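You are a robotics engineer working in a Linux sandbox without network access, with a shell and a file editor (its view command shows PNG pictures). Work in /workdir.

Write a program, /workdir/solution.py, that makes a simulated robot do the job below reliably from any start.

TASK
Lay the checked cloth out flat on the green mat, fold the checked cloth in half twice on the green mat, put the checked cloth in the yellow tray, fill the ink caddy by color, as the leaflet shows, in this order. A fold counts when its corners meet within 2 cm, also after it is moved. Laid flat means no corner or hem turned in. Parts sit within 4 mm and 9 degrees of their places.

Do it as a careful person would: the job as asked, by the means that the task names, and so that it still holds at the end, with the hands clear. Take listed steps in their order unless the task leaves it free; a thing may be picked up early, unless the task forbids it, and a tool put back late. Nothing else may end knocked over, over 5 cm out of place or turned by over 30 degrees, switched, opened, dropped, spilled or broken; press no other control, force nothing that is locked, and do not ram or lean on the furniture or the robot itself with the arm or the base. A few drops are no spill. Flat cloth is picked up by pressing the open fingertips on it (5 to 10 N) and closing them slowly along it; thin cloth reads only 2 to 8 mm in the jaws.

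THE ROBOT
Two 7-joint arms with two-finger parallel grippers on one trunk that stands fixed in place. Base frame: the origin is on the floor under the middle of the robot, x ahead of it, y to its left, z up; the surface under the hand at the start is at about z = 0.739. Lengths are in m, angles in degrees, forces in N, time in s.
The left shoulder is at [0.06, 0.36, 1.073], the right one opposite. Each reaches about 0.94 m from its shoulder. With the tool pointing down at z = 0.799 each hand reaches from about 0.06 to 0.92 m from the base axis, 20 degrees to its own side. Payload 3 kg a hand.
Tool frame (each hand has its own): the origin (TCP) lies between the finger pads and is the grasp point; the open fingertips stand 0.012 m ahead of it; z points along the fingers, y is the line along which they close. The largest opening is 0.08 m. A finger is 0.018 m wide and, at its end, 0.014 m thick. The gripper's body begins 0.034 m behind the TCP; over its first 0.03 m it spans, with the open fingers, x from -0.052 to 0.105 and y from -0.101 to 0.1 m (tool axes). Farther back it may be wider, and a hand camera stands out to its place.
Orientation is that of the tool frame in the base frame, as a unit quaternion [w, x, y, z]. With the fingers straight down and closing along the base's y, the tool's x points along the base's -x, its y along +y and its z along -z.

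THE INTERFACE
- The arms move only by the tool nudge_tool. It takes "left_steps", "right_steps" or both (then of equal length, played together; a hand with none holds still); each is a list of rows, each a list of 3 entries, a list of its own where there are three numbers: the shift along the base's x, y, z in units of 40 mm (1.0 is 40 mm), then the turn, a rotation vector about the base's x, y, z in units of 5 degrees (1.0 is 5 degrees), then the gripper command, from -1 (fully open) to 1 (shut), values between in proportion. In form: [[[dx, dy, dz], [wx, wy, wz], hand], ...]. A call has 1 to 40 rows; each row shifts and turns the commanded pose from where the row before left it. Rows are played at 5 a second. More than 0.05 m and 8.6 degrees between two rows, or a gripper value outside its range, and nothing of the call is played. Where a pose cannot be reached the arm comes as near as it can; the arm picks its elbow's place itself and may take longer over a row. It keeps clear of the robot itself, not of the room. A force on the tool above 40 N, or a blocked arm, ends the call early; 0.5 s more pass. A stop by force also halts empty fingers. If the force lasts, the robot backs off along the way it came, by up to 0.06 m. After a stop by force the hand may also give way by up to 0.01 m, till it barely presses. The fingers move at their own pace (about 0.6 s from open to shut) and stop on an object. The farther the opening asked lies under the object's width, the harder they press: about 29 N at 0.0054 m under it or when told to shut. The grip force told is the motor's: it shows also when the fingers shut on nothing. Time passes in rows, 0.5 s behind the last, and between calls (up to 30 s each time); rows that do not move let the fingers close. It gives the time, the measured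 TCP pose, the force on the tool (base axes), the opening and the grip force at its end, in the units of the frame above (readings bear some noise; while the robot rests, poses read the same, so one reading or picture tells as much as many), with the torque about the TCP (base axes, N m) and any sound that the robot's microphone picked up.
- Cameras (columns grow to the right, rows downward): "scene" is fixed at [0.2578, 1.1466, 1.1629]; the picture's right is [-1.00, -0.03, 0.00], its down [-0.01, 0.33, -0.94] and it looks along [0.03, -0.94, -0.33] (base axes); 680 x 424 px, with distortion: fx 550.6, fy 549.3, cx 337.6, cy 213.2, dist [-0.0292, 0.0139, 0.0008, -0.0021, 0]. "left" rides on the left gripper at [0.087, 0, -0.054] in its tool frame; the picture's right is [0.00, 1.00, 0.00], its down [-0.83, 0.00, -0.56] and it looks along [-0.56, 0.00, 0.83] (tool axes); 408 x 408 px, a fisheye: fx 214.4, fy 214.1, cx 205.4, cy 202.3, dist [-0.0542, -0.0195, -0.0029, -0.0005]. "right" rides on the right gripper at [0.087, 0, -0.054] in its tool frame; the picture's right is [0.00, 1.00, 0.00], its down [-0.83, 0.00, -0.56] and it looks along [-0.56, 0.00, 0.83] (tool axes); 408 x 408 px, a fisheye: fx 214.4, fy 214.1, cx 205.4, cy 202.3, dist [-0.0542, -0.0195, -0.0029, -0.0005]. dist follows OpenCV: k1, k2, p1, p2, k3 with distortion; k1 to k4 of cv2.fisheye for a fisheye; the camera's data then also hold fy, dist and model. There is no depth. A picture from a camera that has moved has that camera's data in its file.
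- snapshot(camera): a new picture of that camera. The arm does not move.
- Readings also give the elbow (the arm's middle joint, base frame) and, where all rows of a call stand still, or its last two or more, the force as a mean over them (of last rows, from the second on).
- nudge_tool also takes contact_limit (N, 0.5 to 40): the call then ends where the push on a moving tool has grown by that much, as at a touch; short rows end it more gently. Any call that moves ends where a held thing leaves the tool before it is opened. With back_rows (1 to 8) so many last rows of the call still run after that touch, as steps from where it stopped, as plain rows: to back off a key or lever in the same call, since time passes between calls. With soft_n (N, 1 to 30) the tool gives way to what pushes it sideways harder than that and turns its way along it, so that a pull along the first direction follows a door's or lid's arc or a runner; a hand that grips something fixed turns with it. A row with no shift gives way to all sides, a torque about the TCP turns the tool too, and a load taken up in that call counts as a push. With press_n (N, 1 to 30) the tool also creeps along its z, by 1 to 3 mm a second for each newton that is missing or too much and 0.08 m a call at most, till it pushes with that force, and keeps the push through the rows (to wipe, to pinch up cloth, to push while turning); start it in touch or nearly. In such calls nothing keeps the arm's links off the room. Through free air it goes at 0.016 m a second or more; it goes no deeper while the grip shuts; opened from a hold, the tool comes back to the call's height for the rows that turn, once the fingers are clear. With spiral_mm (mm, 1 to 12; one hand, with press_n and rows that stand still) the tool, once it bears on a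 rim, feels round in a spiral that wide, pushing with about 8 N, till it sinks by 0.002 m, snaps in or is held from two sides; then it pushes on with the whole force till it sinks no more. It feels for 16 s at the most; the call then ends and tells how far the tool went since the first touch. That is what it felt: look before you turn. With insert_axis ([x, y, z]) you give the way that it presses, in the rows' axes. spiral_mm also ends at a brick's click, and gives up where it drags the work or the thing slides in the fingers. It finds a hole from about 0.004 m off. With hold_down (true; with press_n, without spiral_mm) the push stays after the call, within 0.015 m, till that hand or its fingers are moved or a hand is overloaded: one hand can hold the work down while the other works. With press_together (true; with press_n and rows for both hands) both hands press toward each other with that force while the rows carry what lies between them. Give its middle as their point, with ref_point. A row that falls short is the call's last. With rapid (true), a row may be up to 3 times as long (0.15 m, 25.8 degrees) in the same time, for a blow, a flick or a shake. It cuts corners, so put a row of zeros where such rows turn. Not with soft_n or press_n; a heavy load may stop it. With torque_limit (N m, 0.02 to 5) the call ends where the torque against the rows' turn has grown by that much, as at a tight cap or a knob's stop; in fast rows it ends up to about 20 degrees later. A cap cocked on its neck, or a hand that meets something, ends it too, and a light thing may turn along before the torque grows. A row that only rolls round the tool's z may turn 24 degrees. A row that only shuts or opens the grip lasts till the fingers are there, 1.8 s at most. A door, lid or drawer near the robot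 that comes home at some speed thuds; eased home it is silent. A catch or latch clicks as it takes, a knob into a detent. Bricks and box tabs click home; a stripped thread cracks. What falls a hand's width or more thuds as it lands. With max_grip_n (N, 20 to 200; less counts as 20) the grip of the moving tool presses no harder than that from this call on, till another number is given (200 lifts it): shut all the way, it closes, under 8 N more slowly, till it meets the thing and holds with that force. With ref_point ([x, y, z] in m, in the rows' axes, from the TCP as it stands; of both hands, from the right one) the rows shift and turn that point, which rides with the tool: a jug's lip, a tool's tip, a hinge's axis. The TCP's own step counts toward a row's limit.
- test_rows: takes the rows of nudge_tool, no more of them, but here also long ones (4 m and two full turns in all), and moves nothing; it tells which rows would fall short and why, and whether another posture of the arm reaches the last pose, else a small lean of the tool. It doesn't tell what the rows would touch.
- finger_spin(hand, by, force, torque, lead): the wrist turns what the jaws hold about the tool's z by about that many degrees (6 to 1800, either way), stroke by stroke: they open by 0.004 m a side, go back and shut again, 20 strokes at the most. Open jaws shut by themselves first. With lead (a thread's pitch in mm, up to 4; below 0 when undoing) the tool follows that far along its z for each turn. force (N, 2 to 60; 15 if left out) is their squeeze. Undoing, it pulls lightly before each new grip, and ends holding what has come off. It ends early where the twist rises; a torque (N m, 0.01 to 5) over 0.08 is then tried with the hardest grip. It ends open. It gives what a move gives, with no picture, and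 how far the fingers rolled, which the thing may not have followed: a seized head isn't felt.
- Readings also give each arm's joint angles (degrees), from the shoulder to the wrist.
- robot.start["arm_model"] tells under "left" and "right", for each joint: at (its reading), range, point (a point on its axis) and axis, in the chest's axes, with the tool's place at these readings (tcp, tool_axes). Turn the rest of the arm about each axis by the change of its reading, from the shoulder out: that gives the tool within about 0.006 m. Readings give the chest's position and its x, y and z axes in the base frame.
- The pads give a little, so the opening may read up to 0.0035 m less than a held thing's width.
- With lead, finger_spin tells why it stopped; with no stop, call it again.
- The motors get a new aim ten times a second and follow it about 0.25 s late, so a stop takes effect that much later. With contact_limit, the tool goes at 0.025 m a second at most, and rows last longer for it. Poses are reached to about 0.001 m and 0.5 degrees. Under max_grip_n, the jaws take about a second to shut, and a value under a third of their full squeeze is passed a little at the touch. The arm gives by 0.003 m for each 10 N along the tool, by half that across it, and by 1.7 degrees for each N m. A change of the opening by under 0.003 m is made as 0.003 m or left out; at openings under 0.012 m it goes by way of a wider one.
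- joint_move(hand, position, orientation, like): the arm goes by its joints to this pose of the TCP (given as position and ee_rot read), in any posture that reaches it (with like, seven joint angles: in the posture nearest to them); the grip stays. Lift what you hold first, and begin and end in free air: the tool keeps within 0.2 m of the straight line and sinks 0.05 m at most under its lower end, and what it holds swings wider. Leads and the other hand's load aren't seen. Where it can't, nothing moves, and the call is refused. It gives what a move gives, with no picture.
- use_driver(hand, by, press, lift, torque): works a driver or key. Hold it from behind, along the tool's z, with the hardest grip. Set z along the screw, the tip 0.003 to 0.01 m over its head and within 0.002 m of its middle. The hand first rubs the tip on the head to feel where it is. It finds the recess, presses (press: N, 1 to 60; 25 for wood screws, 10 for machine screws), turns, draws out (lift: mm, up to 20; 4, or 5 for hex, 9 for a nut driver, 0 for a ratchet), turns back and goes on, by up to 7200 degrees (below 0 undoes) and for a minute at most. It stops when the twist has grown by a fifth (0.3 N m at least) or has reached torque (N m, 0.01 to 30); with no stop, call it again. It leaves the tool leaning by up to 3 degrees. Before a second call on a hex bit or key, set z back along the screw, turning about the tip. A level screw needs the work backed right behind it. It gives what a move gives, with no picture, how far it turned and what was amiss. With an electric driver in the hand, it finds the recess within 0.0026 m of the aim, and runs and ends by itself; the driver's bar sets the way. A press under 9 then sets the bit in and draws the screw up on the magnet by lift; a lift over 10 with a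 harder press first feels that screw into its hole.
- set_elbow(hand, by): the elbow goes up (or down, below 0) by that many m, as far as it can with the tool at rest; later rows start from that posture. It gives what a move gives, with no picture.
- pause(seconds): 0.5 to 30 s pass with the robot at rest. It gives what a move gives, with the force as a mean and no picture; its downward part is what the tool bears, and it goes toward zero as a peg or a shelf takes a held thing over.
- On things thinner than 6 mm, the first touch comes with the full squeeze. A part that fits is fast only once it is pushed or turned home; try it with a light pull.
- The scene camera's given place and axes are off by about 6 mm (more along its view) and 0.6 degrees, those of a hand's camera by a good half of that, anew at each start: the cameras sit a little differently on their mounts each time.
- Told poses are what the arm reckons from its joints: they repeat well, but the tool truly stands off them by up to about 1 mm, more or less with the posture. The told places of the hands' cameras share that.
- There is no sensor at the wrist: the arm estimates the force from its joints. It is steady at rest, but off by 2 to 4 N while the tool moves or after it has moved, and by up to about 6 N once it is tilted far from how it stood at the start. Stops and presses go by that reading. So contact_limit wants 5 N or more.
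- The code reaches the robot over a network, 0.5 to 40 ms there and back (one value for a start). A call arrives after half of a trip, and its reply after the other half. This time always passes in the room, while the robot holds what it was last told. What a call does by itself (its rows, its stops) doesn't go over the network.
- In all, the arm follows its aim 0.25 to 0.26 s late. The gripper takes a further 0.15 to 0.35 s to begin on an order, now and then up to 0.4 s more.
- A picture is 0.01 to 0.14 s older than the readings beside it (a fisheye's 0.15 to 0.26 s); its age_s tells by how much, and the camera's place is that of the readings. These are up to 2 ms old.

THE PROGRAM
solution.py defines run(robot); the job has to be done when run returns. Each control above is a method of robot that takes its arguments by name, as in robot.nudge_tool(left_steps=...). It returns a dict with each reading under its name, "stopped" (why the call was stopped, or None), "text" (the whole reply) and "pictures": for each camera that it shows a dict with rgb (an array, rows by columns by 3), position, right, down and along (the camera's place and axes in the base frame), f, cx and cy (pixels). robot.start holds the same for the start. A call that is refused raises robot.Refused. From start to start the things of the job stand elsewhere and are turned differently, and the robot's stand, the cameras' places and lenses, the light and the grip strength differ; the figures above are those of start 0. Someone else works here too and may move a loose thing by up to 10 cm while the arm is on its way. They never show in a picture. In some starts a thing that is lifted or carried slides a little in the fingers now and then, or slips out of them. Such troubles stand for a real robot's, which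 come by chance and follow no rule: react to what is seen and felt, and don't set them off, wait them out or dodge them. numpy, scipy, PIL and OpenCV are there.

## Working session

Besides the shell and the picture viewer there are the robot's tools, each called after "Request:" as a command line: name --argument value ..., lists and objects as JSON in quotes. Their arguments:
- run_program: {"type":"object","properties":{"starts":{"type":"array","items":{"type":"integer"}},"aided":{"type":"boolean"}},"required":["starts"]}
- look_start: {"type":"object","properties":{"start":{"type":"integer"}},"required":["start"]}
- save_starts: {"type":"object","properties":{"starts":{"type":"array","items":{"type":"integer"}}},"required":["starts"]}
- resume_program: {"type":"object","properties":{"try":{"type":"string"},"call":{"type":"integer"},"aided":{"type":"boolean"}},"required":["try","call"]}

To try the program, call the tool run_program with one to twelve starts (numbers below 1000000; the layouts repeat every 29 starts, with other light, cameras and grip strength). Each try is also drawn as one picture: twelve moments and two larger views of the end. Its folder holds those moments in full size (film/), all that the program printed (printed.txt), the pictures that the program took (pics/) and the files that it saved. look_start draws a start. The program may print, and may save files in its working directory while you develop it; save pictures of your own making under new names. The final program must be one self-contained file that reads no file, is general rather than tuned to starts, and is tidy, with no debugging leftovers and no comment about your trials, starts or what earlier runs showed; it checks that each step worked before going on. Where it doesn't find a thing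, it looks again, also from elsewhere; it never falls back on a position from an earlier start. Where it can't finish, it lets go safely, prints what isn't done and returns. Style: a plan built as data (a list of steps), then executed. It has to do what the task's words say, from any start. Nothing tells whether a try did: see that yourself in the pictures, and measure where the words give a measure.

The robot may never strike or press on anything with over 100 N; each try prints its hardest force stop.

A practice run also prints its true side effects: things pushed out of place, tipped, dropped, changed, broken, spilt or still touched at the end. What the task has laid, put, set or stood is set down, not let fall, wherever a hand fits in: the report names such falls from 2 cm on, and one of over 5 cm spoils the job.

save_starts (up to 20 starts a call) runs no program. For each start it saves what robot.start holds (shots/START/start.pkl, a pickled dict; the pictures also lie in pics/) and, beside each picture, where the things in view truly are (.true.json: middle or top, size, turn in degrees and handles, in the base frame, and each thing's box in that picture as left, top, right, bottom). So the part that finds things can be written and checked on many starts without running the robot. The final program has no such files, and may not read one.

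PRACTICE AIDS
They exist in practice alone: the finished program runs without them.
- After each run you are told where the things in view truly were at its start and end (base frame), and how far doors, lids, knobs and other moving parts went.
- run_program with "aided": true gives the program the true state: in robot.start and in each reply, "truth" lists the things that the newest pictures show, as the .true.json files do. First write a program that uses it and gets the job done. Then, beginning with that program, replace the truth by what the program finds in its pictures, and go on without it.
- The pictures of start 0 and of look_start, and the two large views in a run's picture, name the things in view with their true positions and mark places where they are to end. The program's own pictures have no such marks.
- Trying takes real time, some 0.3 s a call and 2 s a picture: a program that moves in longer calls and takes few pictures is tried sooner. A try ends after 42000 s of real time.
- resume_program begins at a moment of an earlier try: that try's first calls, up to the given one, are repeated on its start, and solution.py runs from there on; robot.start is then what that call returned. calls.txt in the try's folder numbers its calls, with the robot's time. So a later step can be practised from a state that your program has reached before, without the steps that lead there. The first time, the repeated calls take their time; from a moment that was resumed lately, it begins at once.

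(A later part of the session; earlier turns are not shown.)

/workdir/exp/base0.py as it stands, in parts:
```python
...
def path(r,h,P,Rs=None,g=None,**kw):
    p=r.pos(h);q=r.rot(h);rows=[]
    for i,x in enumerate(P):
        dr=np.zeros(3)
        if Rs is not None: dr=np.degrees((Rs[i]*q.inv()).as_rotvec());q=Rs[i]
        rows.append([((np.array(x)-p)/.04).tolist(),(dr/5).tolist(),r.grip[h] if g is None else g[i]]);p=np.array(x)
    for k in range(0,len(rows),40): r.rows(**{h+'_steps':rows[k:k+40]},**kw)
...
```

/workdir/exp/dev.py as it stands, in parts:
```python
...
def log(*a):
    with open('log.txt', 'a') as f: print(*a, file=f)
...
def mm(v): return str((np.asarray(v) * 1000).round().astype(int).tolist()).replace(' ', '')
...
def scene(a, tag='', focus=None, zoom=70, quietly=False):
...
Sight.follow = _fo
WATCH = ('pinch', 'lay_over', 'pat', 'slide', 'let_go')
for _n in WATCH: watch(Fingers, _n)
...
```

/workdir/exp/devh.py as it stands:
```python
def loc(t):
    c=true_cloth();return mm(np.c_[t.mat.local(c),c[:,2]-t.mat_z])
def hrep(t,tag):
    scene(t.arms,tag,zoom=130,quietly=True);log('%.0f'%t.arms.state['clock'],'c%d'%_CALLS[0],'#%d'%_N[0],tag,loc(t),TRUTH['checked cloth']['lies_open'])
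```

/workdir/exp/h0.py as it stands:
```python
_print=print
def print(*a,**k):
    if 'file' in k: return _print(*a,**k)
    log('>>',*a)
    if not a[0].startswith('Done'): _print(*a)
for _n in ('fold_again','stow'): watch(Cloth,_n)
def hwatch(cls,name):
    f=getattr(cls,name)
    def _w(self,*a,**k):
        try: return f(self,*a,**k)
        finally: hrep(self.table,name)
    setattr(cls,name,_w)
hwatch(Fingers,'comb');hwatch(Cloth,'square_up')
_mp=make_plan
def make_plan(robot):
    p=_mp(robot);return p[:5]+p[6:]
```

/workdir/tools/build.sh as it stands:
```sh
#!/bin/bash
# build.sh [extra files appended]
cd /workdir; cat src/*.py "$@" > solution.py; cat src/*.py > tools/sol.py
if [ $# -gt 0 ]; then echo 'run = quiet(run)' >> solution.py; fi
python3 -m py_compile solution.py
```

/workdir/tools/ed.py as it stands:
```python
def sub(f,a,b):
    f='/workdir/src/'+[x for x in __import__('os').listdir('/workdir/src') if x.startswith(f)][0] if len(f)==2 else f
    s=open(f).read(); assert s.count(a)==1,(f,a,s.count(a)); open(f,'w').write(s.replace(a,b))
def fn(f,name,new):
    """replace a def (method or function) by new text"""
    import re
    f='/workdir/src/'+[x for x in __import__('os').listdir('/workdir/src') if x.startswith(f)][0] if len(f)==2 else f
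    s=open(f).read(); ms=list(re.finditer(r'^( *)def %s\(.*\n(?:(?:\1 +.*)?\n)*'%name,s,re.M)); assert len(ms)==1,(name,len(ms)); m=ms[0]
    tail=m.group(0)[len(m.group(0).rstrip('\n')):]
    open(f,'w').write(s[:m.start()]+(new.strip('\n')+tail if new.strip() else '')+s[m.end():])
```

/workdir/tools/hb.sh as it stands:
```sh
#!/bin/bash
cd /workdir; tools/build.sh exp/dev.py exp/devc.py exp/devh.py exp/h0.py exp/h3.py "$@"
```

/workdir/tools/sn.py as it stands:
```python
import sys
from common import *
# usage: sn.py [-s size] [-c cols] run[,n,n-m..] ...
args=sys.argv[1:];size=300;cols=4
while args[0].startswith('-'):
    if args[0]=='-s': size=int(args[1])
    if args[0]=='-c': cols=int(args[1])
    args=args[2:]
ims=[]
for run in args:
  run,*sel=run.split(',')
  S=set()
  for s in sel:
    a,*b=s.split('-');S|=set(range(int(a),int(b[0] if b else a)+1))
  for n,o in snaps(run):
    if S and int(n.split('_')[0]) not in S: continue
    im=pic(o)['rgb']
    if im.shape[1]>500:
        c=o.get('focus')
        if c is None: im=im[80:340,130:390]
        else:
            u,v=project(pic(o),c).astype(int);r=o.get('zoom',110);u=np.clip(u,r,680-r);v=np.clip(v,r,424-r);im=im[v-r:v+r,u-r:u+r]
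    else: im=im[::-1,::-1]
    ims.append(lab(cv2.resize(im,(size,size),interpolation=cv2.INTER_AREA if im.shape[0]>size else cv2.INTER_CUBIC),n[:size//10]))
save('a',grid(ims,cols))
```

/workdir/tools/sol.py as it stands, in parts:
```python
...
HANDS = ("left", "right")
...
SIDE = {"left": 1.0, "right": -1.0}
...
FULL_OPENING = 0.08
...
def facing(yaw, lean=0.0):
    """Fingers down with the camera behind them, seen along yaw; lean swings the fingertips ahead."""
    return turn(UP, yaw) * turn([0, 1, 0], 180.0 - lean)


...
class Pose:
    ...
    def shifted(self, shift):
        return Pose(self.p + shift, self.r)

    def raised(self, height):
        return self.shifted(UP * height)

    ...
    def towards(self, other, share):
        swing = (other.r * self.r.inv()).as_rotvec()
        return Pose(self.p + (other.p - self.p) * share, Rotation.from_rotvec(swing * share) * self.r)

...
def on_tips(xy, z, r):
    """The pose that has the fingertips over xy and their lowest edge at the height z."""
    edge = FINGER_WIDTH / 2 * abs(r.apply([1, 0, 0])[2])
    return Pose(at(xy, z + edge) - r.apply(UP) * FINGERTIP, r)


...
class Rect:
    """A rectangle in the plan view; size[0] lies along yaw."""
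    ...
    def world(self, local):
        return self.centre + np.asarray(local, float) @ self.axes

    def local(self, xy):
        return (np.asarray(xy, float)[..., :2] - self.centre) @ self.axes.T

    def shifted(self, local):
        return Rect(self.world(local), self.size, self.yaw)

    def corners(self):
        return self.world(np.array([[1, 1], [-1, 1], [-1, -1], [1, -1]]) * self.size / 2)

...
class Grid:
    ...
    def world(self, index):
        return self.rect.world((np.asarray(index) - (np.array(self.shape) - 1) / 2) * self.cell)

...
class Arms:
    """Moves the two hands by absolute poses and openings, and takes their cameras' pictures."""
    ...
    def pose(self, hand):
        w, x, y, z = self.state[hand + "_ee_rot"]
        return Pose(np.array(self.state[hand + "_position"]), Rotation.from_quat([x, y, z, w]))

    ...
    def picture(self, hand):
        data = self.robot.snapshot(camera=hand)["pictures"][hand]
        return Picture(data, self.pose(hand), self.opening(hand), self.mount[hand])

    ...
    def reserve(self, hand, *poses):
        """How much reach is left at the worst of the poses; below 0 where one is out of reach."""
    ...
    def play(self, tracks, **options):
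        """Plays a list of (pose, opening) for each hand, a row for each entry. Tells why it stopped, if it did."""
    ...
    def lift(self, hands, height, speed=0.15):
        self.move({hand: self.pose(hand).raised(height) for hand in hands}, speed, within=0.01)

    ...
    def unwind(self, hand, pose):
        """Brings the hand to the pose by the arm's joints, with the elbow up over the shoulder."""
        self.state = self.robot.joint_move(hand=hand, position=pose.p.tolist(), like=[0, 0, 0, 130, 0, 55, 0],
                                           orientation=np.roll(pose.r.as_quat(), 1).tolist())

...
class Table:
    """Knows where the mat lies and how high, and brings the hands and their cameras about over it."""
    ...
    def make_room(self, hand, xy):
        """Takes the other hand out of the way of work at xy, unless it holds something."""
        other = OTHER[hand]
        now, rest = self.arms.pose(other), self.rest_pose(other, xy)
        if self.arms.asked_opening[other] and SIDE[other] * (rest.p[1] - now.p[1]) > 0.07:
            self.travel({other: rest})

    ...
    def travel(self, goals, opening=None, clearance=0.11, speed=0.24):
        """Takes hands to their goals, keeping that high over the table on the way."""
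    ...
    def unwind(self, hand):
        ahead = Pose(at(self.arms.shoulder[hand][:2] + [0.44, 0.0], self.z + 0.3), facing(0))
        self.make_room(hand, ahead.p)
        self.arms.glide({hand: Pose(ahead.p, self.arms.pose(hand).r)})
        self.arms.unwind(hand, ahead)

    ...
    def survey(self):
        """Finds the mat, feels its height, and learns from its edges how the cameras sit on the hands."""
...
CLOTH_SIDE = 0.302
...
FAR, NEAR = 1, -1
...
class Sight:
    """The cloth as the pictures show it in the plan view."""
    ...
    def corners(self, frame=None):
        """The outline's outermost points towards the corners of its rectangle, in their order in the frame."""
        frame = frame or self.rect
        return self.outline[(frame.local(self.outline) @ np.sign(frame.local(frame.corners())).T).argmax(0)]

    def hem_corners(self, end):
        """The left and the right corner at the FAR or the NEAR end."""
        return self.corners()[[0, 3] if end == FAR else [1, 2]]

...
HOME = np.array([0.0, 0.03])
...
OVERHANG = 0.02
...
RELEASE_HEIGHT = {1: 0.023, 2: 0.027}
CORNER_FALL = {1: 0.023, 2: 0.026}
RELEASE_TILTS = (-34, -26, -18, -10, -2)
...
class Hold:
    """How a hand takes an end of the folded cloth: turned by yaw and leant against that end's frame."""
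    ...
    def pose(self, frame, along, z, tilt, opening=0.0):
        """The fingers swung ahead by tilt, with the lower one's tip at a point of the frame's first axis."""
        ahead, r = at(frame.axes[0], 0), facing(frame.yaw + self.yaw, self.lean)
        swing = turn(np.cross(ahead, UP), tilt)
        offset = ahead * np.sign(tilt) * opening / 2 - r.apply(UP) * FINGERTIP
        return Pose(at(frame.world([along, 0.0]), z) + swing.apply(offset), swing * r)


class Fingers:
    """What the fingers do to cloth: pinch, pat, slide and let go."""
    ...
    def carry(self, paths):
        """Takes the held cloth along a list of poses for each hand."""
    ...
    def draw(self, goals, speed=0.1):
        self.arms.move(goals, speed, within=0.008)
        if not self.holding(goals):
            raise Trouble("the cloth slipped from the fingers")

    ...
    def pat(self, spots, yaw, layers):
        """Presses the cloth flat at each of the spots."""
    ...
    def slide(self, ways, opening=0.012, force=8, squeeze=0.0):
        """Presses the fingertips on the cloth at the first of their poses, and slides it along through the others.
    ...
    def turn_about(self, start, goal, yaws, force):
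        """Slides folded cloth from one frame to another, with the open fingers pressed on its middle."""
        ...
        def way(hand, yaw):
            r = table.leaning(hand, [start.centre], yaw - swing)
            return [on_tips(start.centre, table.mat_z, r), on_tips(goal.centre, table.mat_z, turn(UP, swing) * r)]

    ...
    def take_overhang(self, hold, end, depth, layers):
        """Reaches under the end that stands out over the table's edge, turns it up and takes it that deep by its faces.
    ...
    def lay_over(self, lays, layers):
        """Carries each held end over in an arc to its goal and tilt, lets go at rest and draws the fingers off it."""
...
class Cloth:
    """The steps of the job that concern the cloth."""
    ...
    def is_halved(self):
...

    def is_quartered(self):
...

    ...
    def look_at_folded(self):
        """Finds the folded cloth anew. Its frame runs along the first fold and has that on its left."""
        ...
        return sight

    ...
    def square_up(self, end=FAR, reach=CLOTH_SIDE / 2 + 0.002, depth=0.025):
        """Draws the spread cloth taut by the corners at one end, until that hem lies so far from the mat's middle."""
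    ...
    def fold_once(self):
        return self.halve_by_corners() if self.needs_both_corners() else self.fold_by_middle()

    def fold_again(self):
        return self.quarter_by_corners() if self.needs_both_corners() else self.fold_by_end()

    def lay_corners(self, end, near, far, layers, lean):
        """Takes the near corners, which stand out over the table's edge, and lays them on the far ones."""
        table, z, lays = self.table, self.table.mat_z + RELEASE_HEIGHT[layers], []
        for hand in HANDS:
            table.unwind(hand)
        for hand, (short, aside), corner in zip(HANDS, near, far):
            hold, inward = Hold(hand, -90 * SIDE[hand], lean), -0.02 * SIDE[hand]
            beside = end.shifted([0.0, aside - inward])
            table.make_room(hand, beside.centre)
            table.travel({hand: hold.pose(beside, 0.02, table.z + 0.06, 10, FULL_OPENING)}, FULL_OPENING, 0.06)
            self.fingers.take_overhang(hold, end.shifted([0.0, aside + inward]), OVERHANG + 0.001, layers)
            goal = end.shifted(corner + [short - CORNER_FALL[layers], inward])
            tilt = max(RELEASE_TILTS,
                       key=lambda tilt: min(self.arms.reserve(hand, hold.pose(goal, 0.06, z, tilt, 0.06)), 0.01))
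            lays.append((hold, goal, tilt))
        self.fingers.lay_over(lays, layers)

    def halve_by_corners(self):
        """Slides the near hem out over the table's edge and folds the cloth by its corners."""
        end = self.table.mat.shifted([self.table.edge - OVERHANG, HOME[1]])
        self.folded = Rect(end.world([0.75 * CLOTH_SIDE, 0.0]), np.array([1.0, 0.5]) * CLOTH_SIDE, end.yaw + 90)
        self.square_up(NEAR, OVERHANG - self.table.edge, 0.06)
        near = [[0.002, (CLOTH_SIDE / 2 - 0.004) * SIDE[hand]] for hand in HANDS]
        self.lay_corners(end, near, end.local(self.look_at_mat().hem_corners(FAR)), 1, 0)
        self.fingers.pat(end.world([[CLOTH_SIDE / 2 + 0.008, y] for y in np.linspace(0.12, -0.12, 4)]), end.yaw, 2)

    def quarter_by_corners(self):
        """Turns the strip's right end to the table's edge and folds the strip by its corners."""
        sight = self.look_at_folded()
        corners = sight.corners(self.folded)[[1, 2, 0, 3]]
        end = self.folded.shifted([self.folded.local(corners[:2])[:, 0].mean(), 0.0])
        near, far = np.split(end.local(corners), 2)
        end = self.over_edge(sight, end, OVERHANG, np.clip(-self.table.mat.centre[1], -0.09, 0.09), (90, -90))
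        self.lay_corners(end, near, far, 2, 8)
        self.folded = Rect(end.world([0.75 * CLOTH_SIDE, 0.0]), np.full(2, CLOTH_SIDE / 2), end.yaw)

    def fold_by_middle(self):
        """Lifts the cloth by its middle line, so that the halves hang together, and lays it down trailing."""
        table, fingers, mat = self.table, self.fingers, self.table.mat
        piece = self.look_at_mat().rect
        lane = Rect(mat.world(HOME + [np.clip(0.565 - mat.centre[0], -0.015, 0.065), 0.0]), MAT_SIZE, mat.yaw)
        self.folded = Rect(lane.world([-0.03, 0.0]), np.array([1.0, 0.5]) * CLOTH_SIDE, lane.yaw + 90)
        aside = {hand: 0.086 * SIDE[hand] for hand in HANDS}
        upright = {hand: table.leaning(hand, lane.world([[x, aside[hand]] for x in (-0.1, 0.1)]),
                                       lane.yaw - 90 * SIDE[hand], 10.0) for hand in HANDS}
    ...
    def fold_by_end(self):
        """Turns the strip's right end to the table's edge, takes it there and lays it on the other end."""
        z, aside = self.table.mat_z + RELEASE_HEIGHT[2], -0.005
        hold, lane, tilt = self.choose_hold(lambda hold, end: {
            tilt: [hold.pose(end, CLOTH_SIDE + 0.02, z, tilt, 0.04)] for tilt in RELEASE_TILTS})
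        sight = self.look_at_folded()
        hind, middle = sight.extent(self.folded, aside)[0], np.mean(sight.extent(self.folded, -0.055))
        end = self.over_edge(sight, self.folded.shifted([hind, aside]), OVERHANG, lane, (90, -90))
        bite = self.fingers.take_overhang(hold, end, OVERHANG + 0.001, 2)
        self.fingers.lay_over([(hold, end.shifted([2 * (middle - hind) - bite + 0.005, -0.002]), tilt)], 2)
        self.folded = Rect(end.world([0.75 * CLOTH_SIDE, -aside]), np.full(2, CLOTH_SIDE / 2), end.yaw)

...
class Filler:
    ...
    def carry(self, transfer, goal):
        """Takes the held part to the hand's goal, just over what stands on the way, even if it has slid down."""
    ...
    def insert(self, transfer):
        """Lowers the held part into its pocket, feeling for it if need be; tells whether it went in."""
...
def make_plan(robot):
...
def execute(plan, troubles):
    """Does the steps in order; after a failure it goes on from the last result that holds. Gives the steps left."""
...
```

View /workdir/v/a.png

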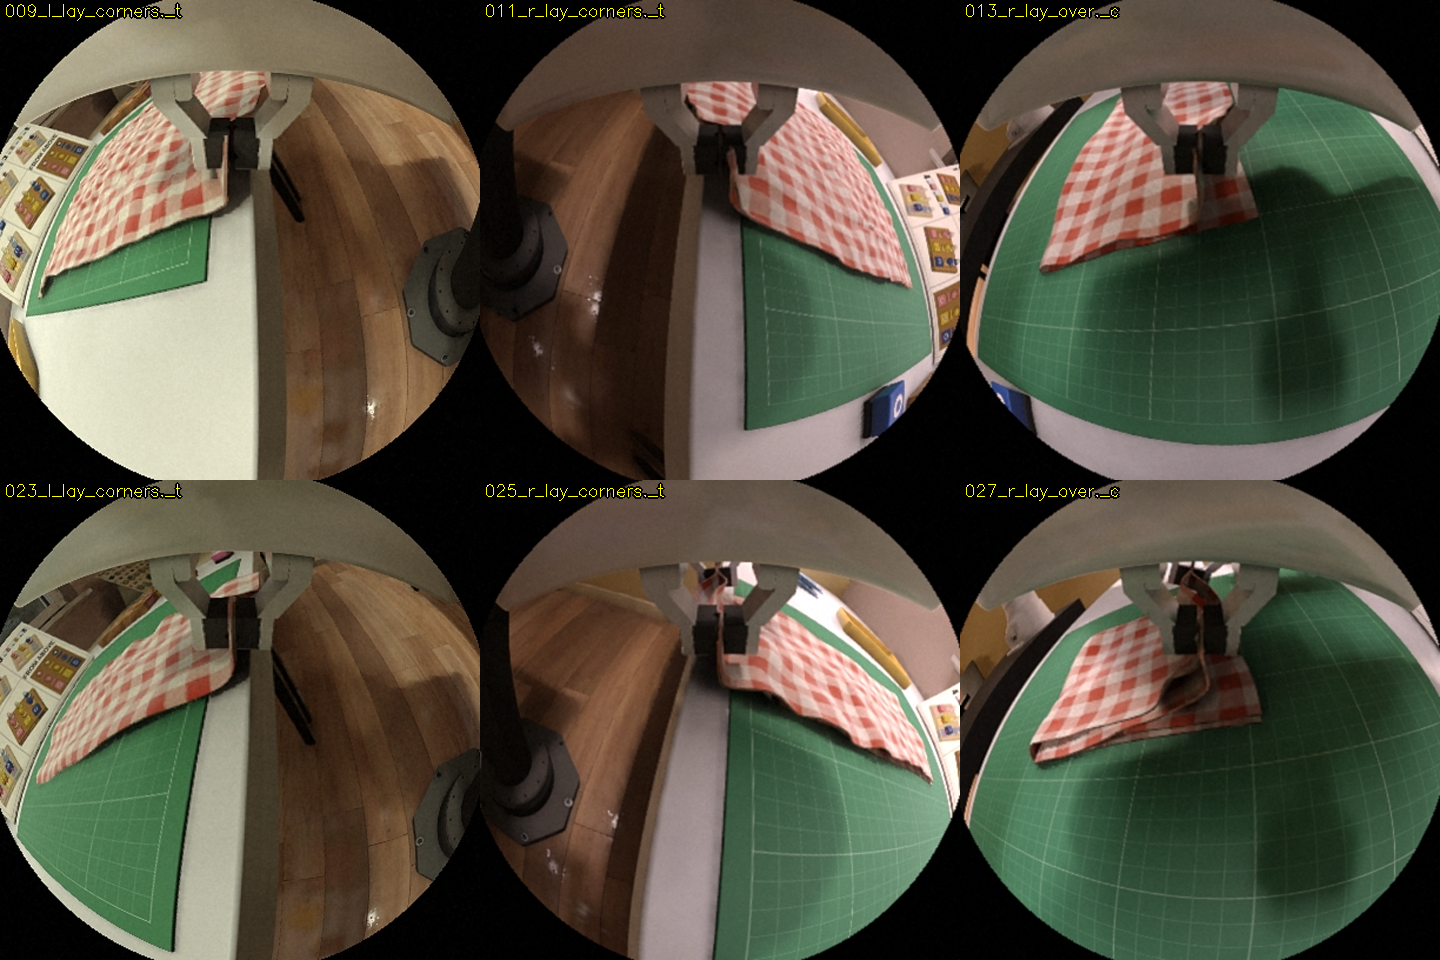

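```bash
cd /workdir; python3 - <<'E'
import sys; sys.path.insert(0,'tools')
from ed import *
fn('60','lay_over','''
    def swing_over(self, goals):
        """Carries each held end over in an arc to its goal."""
        self.carry({hand: [self.arms.pose(hand).towards(goal, share).raised(0.09 * np.sin(np.pi * share))
                           for share in np.sin(np.linspace(0.1, np.pi / 2, 28)) ** 2] for hand, goal in goals.items()})

    def lay_down(self, lays, z):
        """Lets go of each held end at rest, at its goal and tilt, and draws the fingers off it."""
        arms = self.arms
        arms.play({hold.hand: [(hold.pose(goal, 0.0, z, tilt), 0.012)] * 4 for hold, goal, tilt in lays})
        arms.play({hold.hand: [(hold.pose(goal, opening, z, tilt, opening), opening)
                               for opening in np.linspace(0.012, 0.06, 11).repeat(2)] for hold, goal, tilt in lays})
        arms.lift([hold.hand for hold, _, _ in lays], 0.05)
''')
sub('66','''        self.fingers.lay_over([(hold, end.shifted([2 * (middle - hind) - bite + 0.005, -0.002]), tilt)], 2)
''','''        goal = end.shifted([2 * (middle - hind) - bite + 0.005, -0.002])
        self.fingers.swing_over({hold.hand: hold.pose(goal, 0.0, z, tilt)})
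        self.fingers.lay_down([(hold, goal, tilt)], z)
''')
sub('60','CORNER_FALL =','CORNER_INSET = 0.02\nCORNER_FALL =')
fn('66','lay_corners','''
    def lay_corners(self, holds, end, width, layers):
        """Takes the near corners, which stand out over the table's edge, and lays them where the far ones are seen."""
        table, arms, fingers = self.table, self.arms, self.fingers
        z, tilts, shortly_before, lays = table.mat_z + RELEASE_HEIGHT[layers], {}, {}, []
        for hold in holds:
            hand, lane = hold.hand, end.shifted([0.0, (width / 2 - CORNER_INSET) * SIDE[hold.hand]])
            table.unwind(hand)
            table.make_room(hand, lane.centre)
            table.travel({hand: hold.pose(lane.shifted([0.0, 0.04 * SIDE[hand]]), 0.02, table.z + 0.06, 10, FULL_OPENING)},
                         FULL_OPENING)
            fingers.take_overhang(hold, lane, OVERHANG + 0.001, layers)
            tilts[hand] = max(RELEASE_TILTS, key=lambda tilt: min(
                arms.reserve(hand, hold.pose(lane, CLOTH_SIDE + 0.03, z, tilt, 0.06)), 0.01))
            shortly_before[hand] = hold.pose(lane, CLOTH_SIDE - 0.06, z + 0.02, tilts[hand])
        fingers.swing_over(shortly_before)
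        for hold, index in zip(holds, (0, 3)):
            corner = end.local(Sight(table, [arms.picture(hold.hand)]).corners(end)[index])
            goal = end.shifted(corner - [CORNER_FALL[layers], CORNER_INSET * SIDE[hold.hand]])
            lays.append((hold, goal, tilts[hold.hand]))
        fingers.draw({hold.hand: hold.pose(goal, 0.0, z, tilt) for hold, goal, tilt in lays}, 0.04)
        fingers.lay_down(lays, z)
''')
fn('66','halve_by_corners','''
    def halve_by_corners(self):
        """Slides the near hem out over the table's edge and folds the cloth by its corners."""
        end = self.table.mat.shifted([self.table.edge - OVERHANG, HOME[1]])
        self.folded = Rect(end.world([0.75 * CLOTH_SIDE, 0.0]), np.array([1.0, 0.5]) * CLOTH_SIDE, end.yaw + 90)
        self.square_up(NEAR, OVERHANG - self.table.edge, 0.06)
        self.lay_corners([Hold(hand, -90 * SIDE[hand], 0) for hand in HANDS], end, CLOTH_SIDE, 1)
        self.fingers.pat(end.world([[CLOTH_SIDE / 2 + 0.008, y] for y in np.linspace(0.12, -0.12, 4)]), end.yaw, 2)
''')
fn('66','quarter_by_corners','''
    def quarter_by_corners(self):
        """Turns the strip's right end to the robot, slides it out over the table's edge and folds it by its corners."""
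        table, holds = self.table, [Hold(hand, -90 * SIDE[hand], 8) for hand in HANDS]
        end = table.mat.shifted([table.edge - OVERHANG, np.clip(-table.mat.centre[1], -0.09, 0.09)])
        self.look_at_folded()
        start, self.folded = self.folded, Rect(end.world([0.21, 0.0]), self.folded.size, end.yaw)
        self.fingers.turn_about(start, self.folded, (90, -90), 5)
        sight = self.look_at_folded()
        hem = sight.hem(NEAR)
        width = np.ptp(hem.local(sight.hem_corners(NEAR))[:, 1])
        ways = {hold.hand: [on_tips(frame.world([0.06, (width / 2 - CORNER_INSET) * SIDE[hold.hand]]), table.mat_z,
                                    facing(frame.yaw + hold.yaw, hold.lean)) for frame in (hem, end)] for hold in holds}
        table.travel({hand: way[0].shifted([0, 0.12 * SIDE[hand], 0.12]) for hand, way in ways.items()})
        self.fingers.slide(ways)
        self.lay_corners(holds, end, width, 2)
        self.folded = Rect(end.world([0.75 * CLOTH_SIDE, 0.0]), np.full(2, CLOTH_SIDE / 2), end.yaw)
''')
E
sed -i "s/WATCH = ('pinch', 'lay_over'/WATCH = ('pinch', 'lay_down'/" exp/dev.py
cat > exp/h3.py <<'E'
def _hw(cls,name):
    f=getattr(cls,name)
    def _w(self,*a,**k):
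        r=f(self,*a,**k);log('     ',name,loc(self.table));return r
    setattr(cls,name,_w)
_hw(Fingers,'take_overhang');_hw(Fingers,'lay_down');_hw(Cloth,'over_edge')
_lc=Cloth.lay_corners
def _l(self,holds,end,width,layers):
    m=self.table.mat;log('      before',loc(self.table),'end',mm(m.local(end.centre)),'width',mm(width));return _lc(self,holds,end,width,layers)
Cloth.lay_corners=_l
_ld=Fingers.lay_down
def _c(self,lays,z):
    hrep(self.table,'pre');log('      tips',mm([self.table.mat.local(self.arms.pose(h.hand).tip) for h,_,_ in lays]),[t for _,_,t in lays])
    _ld(self,lays,z)
Fingers.lay_down=_c
_cb=Fingers.comb
def _cm(self,*a):
    if self.arms.state['clock']>480 and self.arms.robot.start['clock']==0: raise RuntimeError('too long')
    return _cb(self,*a)
Fingers.comb=_cm
def run(robot):
    if robot.start['clock']==0: return execute(make_plan(robot),(Trouble,robot.Refused))
    a=Arms(robot);t=Table(a);t.survey();c=Cloth(t);m=t.mat;c.creased=True
    scene(a)
    if TRUTH['checked cloth']['lies_open']>0.7: c.fold_once();log(c.is_halved())
    else: c.folded=Rect(np.array(TRUTH['checked cloth']['centre'][:2]),np.array([1,0.5])*CLOTH_SIDE,m.yaw+90)
    c.fold_again();log(c.is_quartered())
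E
tools/hb.sh
```

```text
(no output)
```

Request:
resume_program --try "185_start33" --call 155 --aided true

```text
start 33: the program ran to its end; ended at 504 s after 145 calls; force stops 0; side effects: none; picture: runs/193_start33/film.png
truly, at the start (base frame, m): checked cloth middle [0.459, 0.283, 0.761], its own corners [[0.43, 0.4, 0.743], [0.415, 0.201, 0.745], [0.528, 0.315, 0.743], [0.445, 0.331, 0.752]], 25% lying open; green mat top [0.61, -0.038, 0.744], turned -83.0 degrees; yellow tray top [0.729, 0.317, 0.746], turned -102.0 degrees; pink ink cube middle [0.5, -0.355, 0.753], turned -6.0 degrees; pink dauber middle [0.592, -0.385, 0.768], turned -74.0 degrees; pink ink refill middle [0.61, -0.32, 0.772], turned -174.0 degrees; yellow ink cube middle [0.474, -0.425, 0.753], turned 15.0 degrees; yellow dauber middle [0.569, -0.329, 0.768], turned -80.0 degrees; yellow ink refill middle [0.499, -0.478, 0.772], turned 162.0 degrees; blue ink cube middle [0.558, -0.269, 0.753], turned 104.0 degrees; blue dauber middle [0.641, -0.384, 0.768], turned 95.0 degrees; blue ink refill middle [0.518, -0.402, 0.772], turned 6.0 degrees; oak ink caddy middle [0.744, -0.349, 0.753], turned -83.0 degrees; yellow tray middle [0.729, 0.317, 0.756], turned -102.0 degrees; ink caddy leaflet middle [0.929, -0.032, 0.875], turned -89.0 degrees
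truly, at the end (base frame, m): checked cloth middle [0.611, -0.019, 0.749], its own corners [[0.701, -0.083, 0.745], [0.687, -0.079, 0.747], [0.688, -0.079, 0.749], [0.685, -0.087, 0.75]], 26% lying open; green mat top [0.61, -0.038, 0.744], turned -83.0 degrees; yellow tray top [0.729, 0.317, 0.746], turned -102.0 degrees; pink ink cube middle [0.5, -0.355, 0.753], turned -6.0 degrees; pink dauber middle [0.592, -0.385, 0.768], turned -74.0 degrees; pink ink refill middle [0.61, -0.32, 0.772], turned -174.0 degrees; yellow ink cube middle [0.474, -0.425, 0.753], turned 15.0 degrees; yellow dauber middle [0.569, -0.329, 0.768], turned -80.0 degrees; yellow ink refill middle [0.499, -0.478, 0.772], turned 162.0 degrees; blue ink cube middle [0.558, -0.269, 0.753], turned 104.0 degrees; blue dauber middle [0.641, -0.384, 0.768], turned 95.0 degrees; blue ink refill middle [0.518, -0.402, 0.772], turned 6.0 degrees; ink caddy leaflet middle [0.929, -0.032, 0.875], turned -89.0 degrees; folded blue baby t-shirt middle [0.537, 0.552, 0.771]; folded blue baby t-shirt middle [0.532, 0.546, 0.752]; yellow tray middle [0.729, 0.317, 0.756], turned -102.0 degrees
```

```bash
cd /workdir; cut -c1-200 runs/193*/log.txt | grep -v sight
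```

```text
303 c17 #4 slide 11.8 11.8 sides [292, 294, 298, 294] top 8 0.99
303 c18 #5 square_up [[70,185,2],[-224,178,-3],[-219,-121,-10],[75,-107,1]] 0.99
      before [[70,185,2],[-224,178,-3],[-219,-121,-10],[75,-107,1]] end [-224,30] width 302
330 c35 #6 take_overhang 1.9 11.8 sides [294, 283, 291, 293] top 29 0.99
   tilt 30
      take_overhang [[68,188,2],[-214,168,29],[-219,-121,-10],[74,-107,1]]
350 c51 #8 take_overhang 1.9 1.9 sides [295, 284, 284, 286] top 30 0.97
   tilt 30
      take_overhang [[68,188,2],[-214,168,30],[-212,-116,27],[72,-108,1]]
358 c57 #12 pre [[71,191,2],[55,172,40],[55,-100,39],[72,-108,1]] 0.49
      tips [[43,165],[48,-86]] [-34, -26]
366 c61 #13 lay_down HALF [[4,14,-1],[0,-6,-7]] top 16 0.49
      lay_down [[71,191,2],[68,178,3],[72,-102,8],[72,-108,1]]
384 c66 #14 pat HALF [[5,14,-1],[0,-6,-7]] top 16 0.5
True
411 c82 #19 slide HALF [[14,-3,-1],[-7,-1,-6]] top 16 0.5
431 c96 #22 slide 11.8 HALF [[14,-5,-2],[-5,1,-8]] top 12 0.51
      before [[78,-53,1],[64,-48,3],[-218,-36,0],[-223,-36,-8]] end [-224,38] width 145
461 c114 #23 take_overhang 3.0 HALF [[14,-5,-2],[-3,-3,-7]] top 30 0.51
   tilt 31
      take_overhang [[77,-53,1],[63,-48,3],[-221,-34,0],[-225,-37,-7]]
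481 c131 #25 take_overhang 3.0 3.0 HALF [[14,-5,-2],[-1,-3,1]] top 30 0.5
   tilt 26
      take_overhang [[73,-54,1],[60,-49,3],[-211,-31,27],[-212,-34,28]]
489 c137 #29 pre [[84,-55,1],[71,-49,3],[51,-49,43],[51,-51,46]] 0.25
      tips [[42,72],[45,-32]] [-26, -18]
496 c141 #30 lay_down ALL4 17 [[1,0,2],[-3,-8,3],[13,-6,-2]] x686 top 24 0.26
      lay_down [[84,-55,1],[71,-49,3],[72,-49,5],[68,-57,6]]
496 c142 #31 fold_again ALL4 17 [[1,0,2],[-3,-8,3],[13,-6,-2]] x686 top 24 0.26
True
```

```bash
cd /workdir/tools; cat common.py | head -60; python3 sn.py -s 400 -c 4 193_start33,10,11,27,28
```

```text
import pickle,json,numpy as np,cv2
def load(s): return pickle.load(open(f'/workdir/shots/{s}/start.pkl','rb'))
def truth(s):
    out={}
    for c in ('scene','left','right'):
        for t in json.load(open(f'/workdir/shots/{s}/pics/000_{c}.true.json'))['things']:
            out.setdefault(t['name'],{}).update({k:v for k,v in t.items() if k!='box'})
    return out
def save(n,im): cv2.imwrite('/workdir/v/'+n+'.png',im[...,::-1] if im.ndim==3 else im)
def grid(ims,nc):
    h=max(i.shape[0] for i in ims);w=max(i.shape[1] for i in ims)
    nr=-(-len(ims)//nc);G=np.zeros((nr*h,nc*w,3),np.uint8)
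    for k,i in enumerate(ims):
        if i.ndim==2:i=np.dstack([i]*3)
        G[k//nc*h:k//nc*h+i.shape[0],k%nc*w:k%nc*w+i.shape[1]]=i
    return G
def lab(im,t):
    im=np.ascontiguousarray(im).copy();cv2.putText(im,str(t),(4,16),0,0.55,(0,0,0),3);cv2.putText(im,str(t),(4,16),0,0.55,(255,255,0),1);return im
import glob,os
def snaps(run):
    return [(os.path.basename(f)[4:-4],pickle.load(open(f,'rb'))) for f in sorted(glob.glob(f'/workdir/runs/{run}'+('' if 'start' in run else '*')+f'/snap*.pkl'))]
def pic(o): return list(o['pictures'].values())[0]
def project(p,P):
    d=np.asarray(P,float)-p['position'];x=d@np.array(p['right']);y=d@np.array(p['down']);z=d@np.array(p['along'])
    k=p['dist']
    if p['model']=='fisheye':
        r=np.hypot(x,y)+1e-12;t=np.arctan2(r,z);td=t*(1+k[0]*t**2+k[1]*t**4+k[2]*t**6+k[3]*t**8);td=np.where(t>1.35,9,td)
        u=x/r*td;v=y/r*td
    else:
        z=np.maximum(z,1e-3);a=x/z;b=y/z;r2=a*a+b*b;f=1+k[0]*r2+k[1]*r2**2
        u=a*f+2*k[2]*a*b+k[3]*(r2+2*a*a);v=b*f+k[2]*(r2+2*b*b)+2*k[3]*a*b
    return np.stack([p['cx']+p['f']*u,p['cy']+p['fy']*v],-1)
def plane(p,c,ex,ey,w,h,res):
    a=(np.arange(int(w/res))*res-w/2);b=(np.arange(int(h/res))*res-h/2)
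    P=np.array(c)+a[None,:,None]*np.array(ex)+b[:,None,None]*np.array(ey)
    uv=project(p,P).astype(np.float32)
    return cv2.remap(p['rgb'],uv[...,0],uv[...,1],cv2.INTER_CUBIC)
def top(p,c,w,h,res): return plane(p,c,[0,-1,0],[-1,0,0],w,h,res)
```

View /workdir/v/a.png

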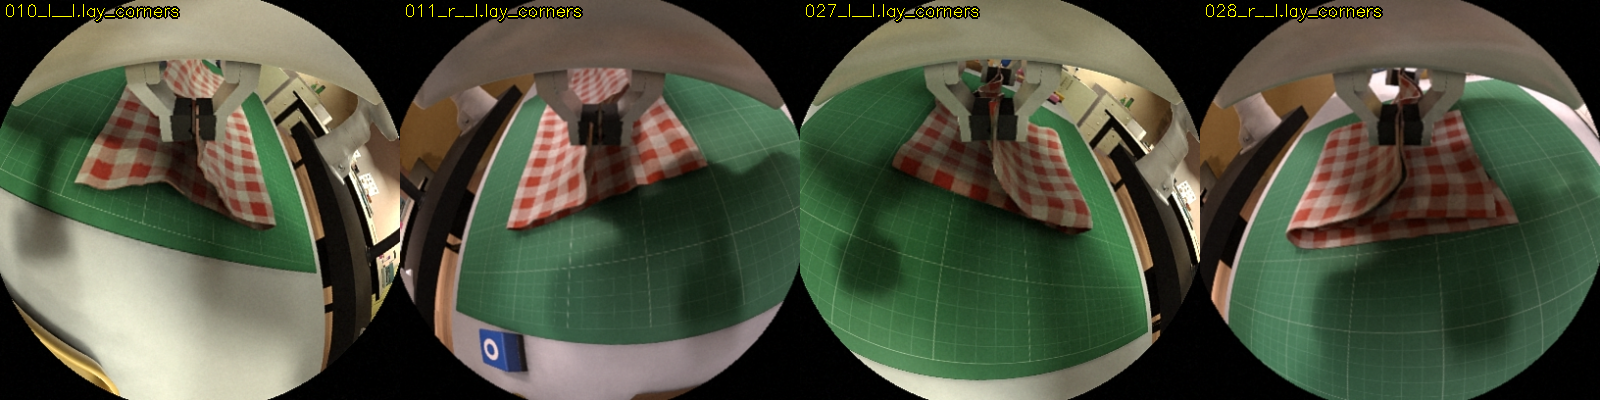

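```bash
cd /workdir; python3 - <<'E'
import sys; sys.path.insert(0,'tools')
from ed import *
fn('66','lay_corners','''
    def lay_corners(self, holds, end, width, layers):
        """Takes the near corners, which stand out over the table's edge, and lays them where the far ones are seen."""
        table, arms, fingers = self.table, self.arms, self.fingers
        z, aside, lays = table.mat_z + RELEASE_HEIGHT[layers], width / 2 - CORNER_INSET, []
        for hand, hold in zip(HANDS, holds):
            lane, beside = (end.shifted([0.0, (aside + more) * SIDE[hand]]) for more in (0.0, 0.04))
            table.unwind(hand)
            table.make_room(hand, lane.centre)
            table.travel({hand: hold.pose(beside, 0.02, table.z + 0.06, 10, FULL_OPENING)}, FULL_OPENING)
            fingers.take_overhang(hold, lane, OVERHANG + 0.001, layers)
            lays.append((hold, lane, max(RELEASE_TILTS, key=lambda tilt: min(
                arms.reserve(hand, hold.pose(lane, CLOTH_SIDE + 0.03, z, tilt, 0.06)), 0.01))))
        fingers.swing_over({hold.hand: hold.pose(lane, CLOTH_SIDE - 0.04, z + 0.03, tilt) for hold, lane, tilt in lays})
        far = end.local([Sight(table, [arms.picture(hand)]).corners(end)[k] for hand, k in zip(HANDS, (0, 3))])
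        lays = [(hold, end.shifted([x - CORNER_FALL[layers], far[:, 1].mean() + (aside + 0.002) * SIDE[hold.hand]]), tilt)
                for (hold, _, tilt), x in zip(lays, far[:, 0])]
        fingers.draw({hold.hand: hold.pose(goal, 0.0, z, tilt) for hold, goal, tilt in lays}, 0.04)
        fingers.lay_down(lays, z)
''')
sub('66','end, CLOTH_SIDE, 1)','end, CLOTH_SIDE - 0.012, 1)')
sub('60','{1: 0.023, 2: 0.026}','{1: 0.022, 2: 0.025}')
E
tools/hb.sh
```

```text
(no output)
```

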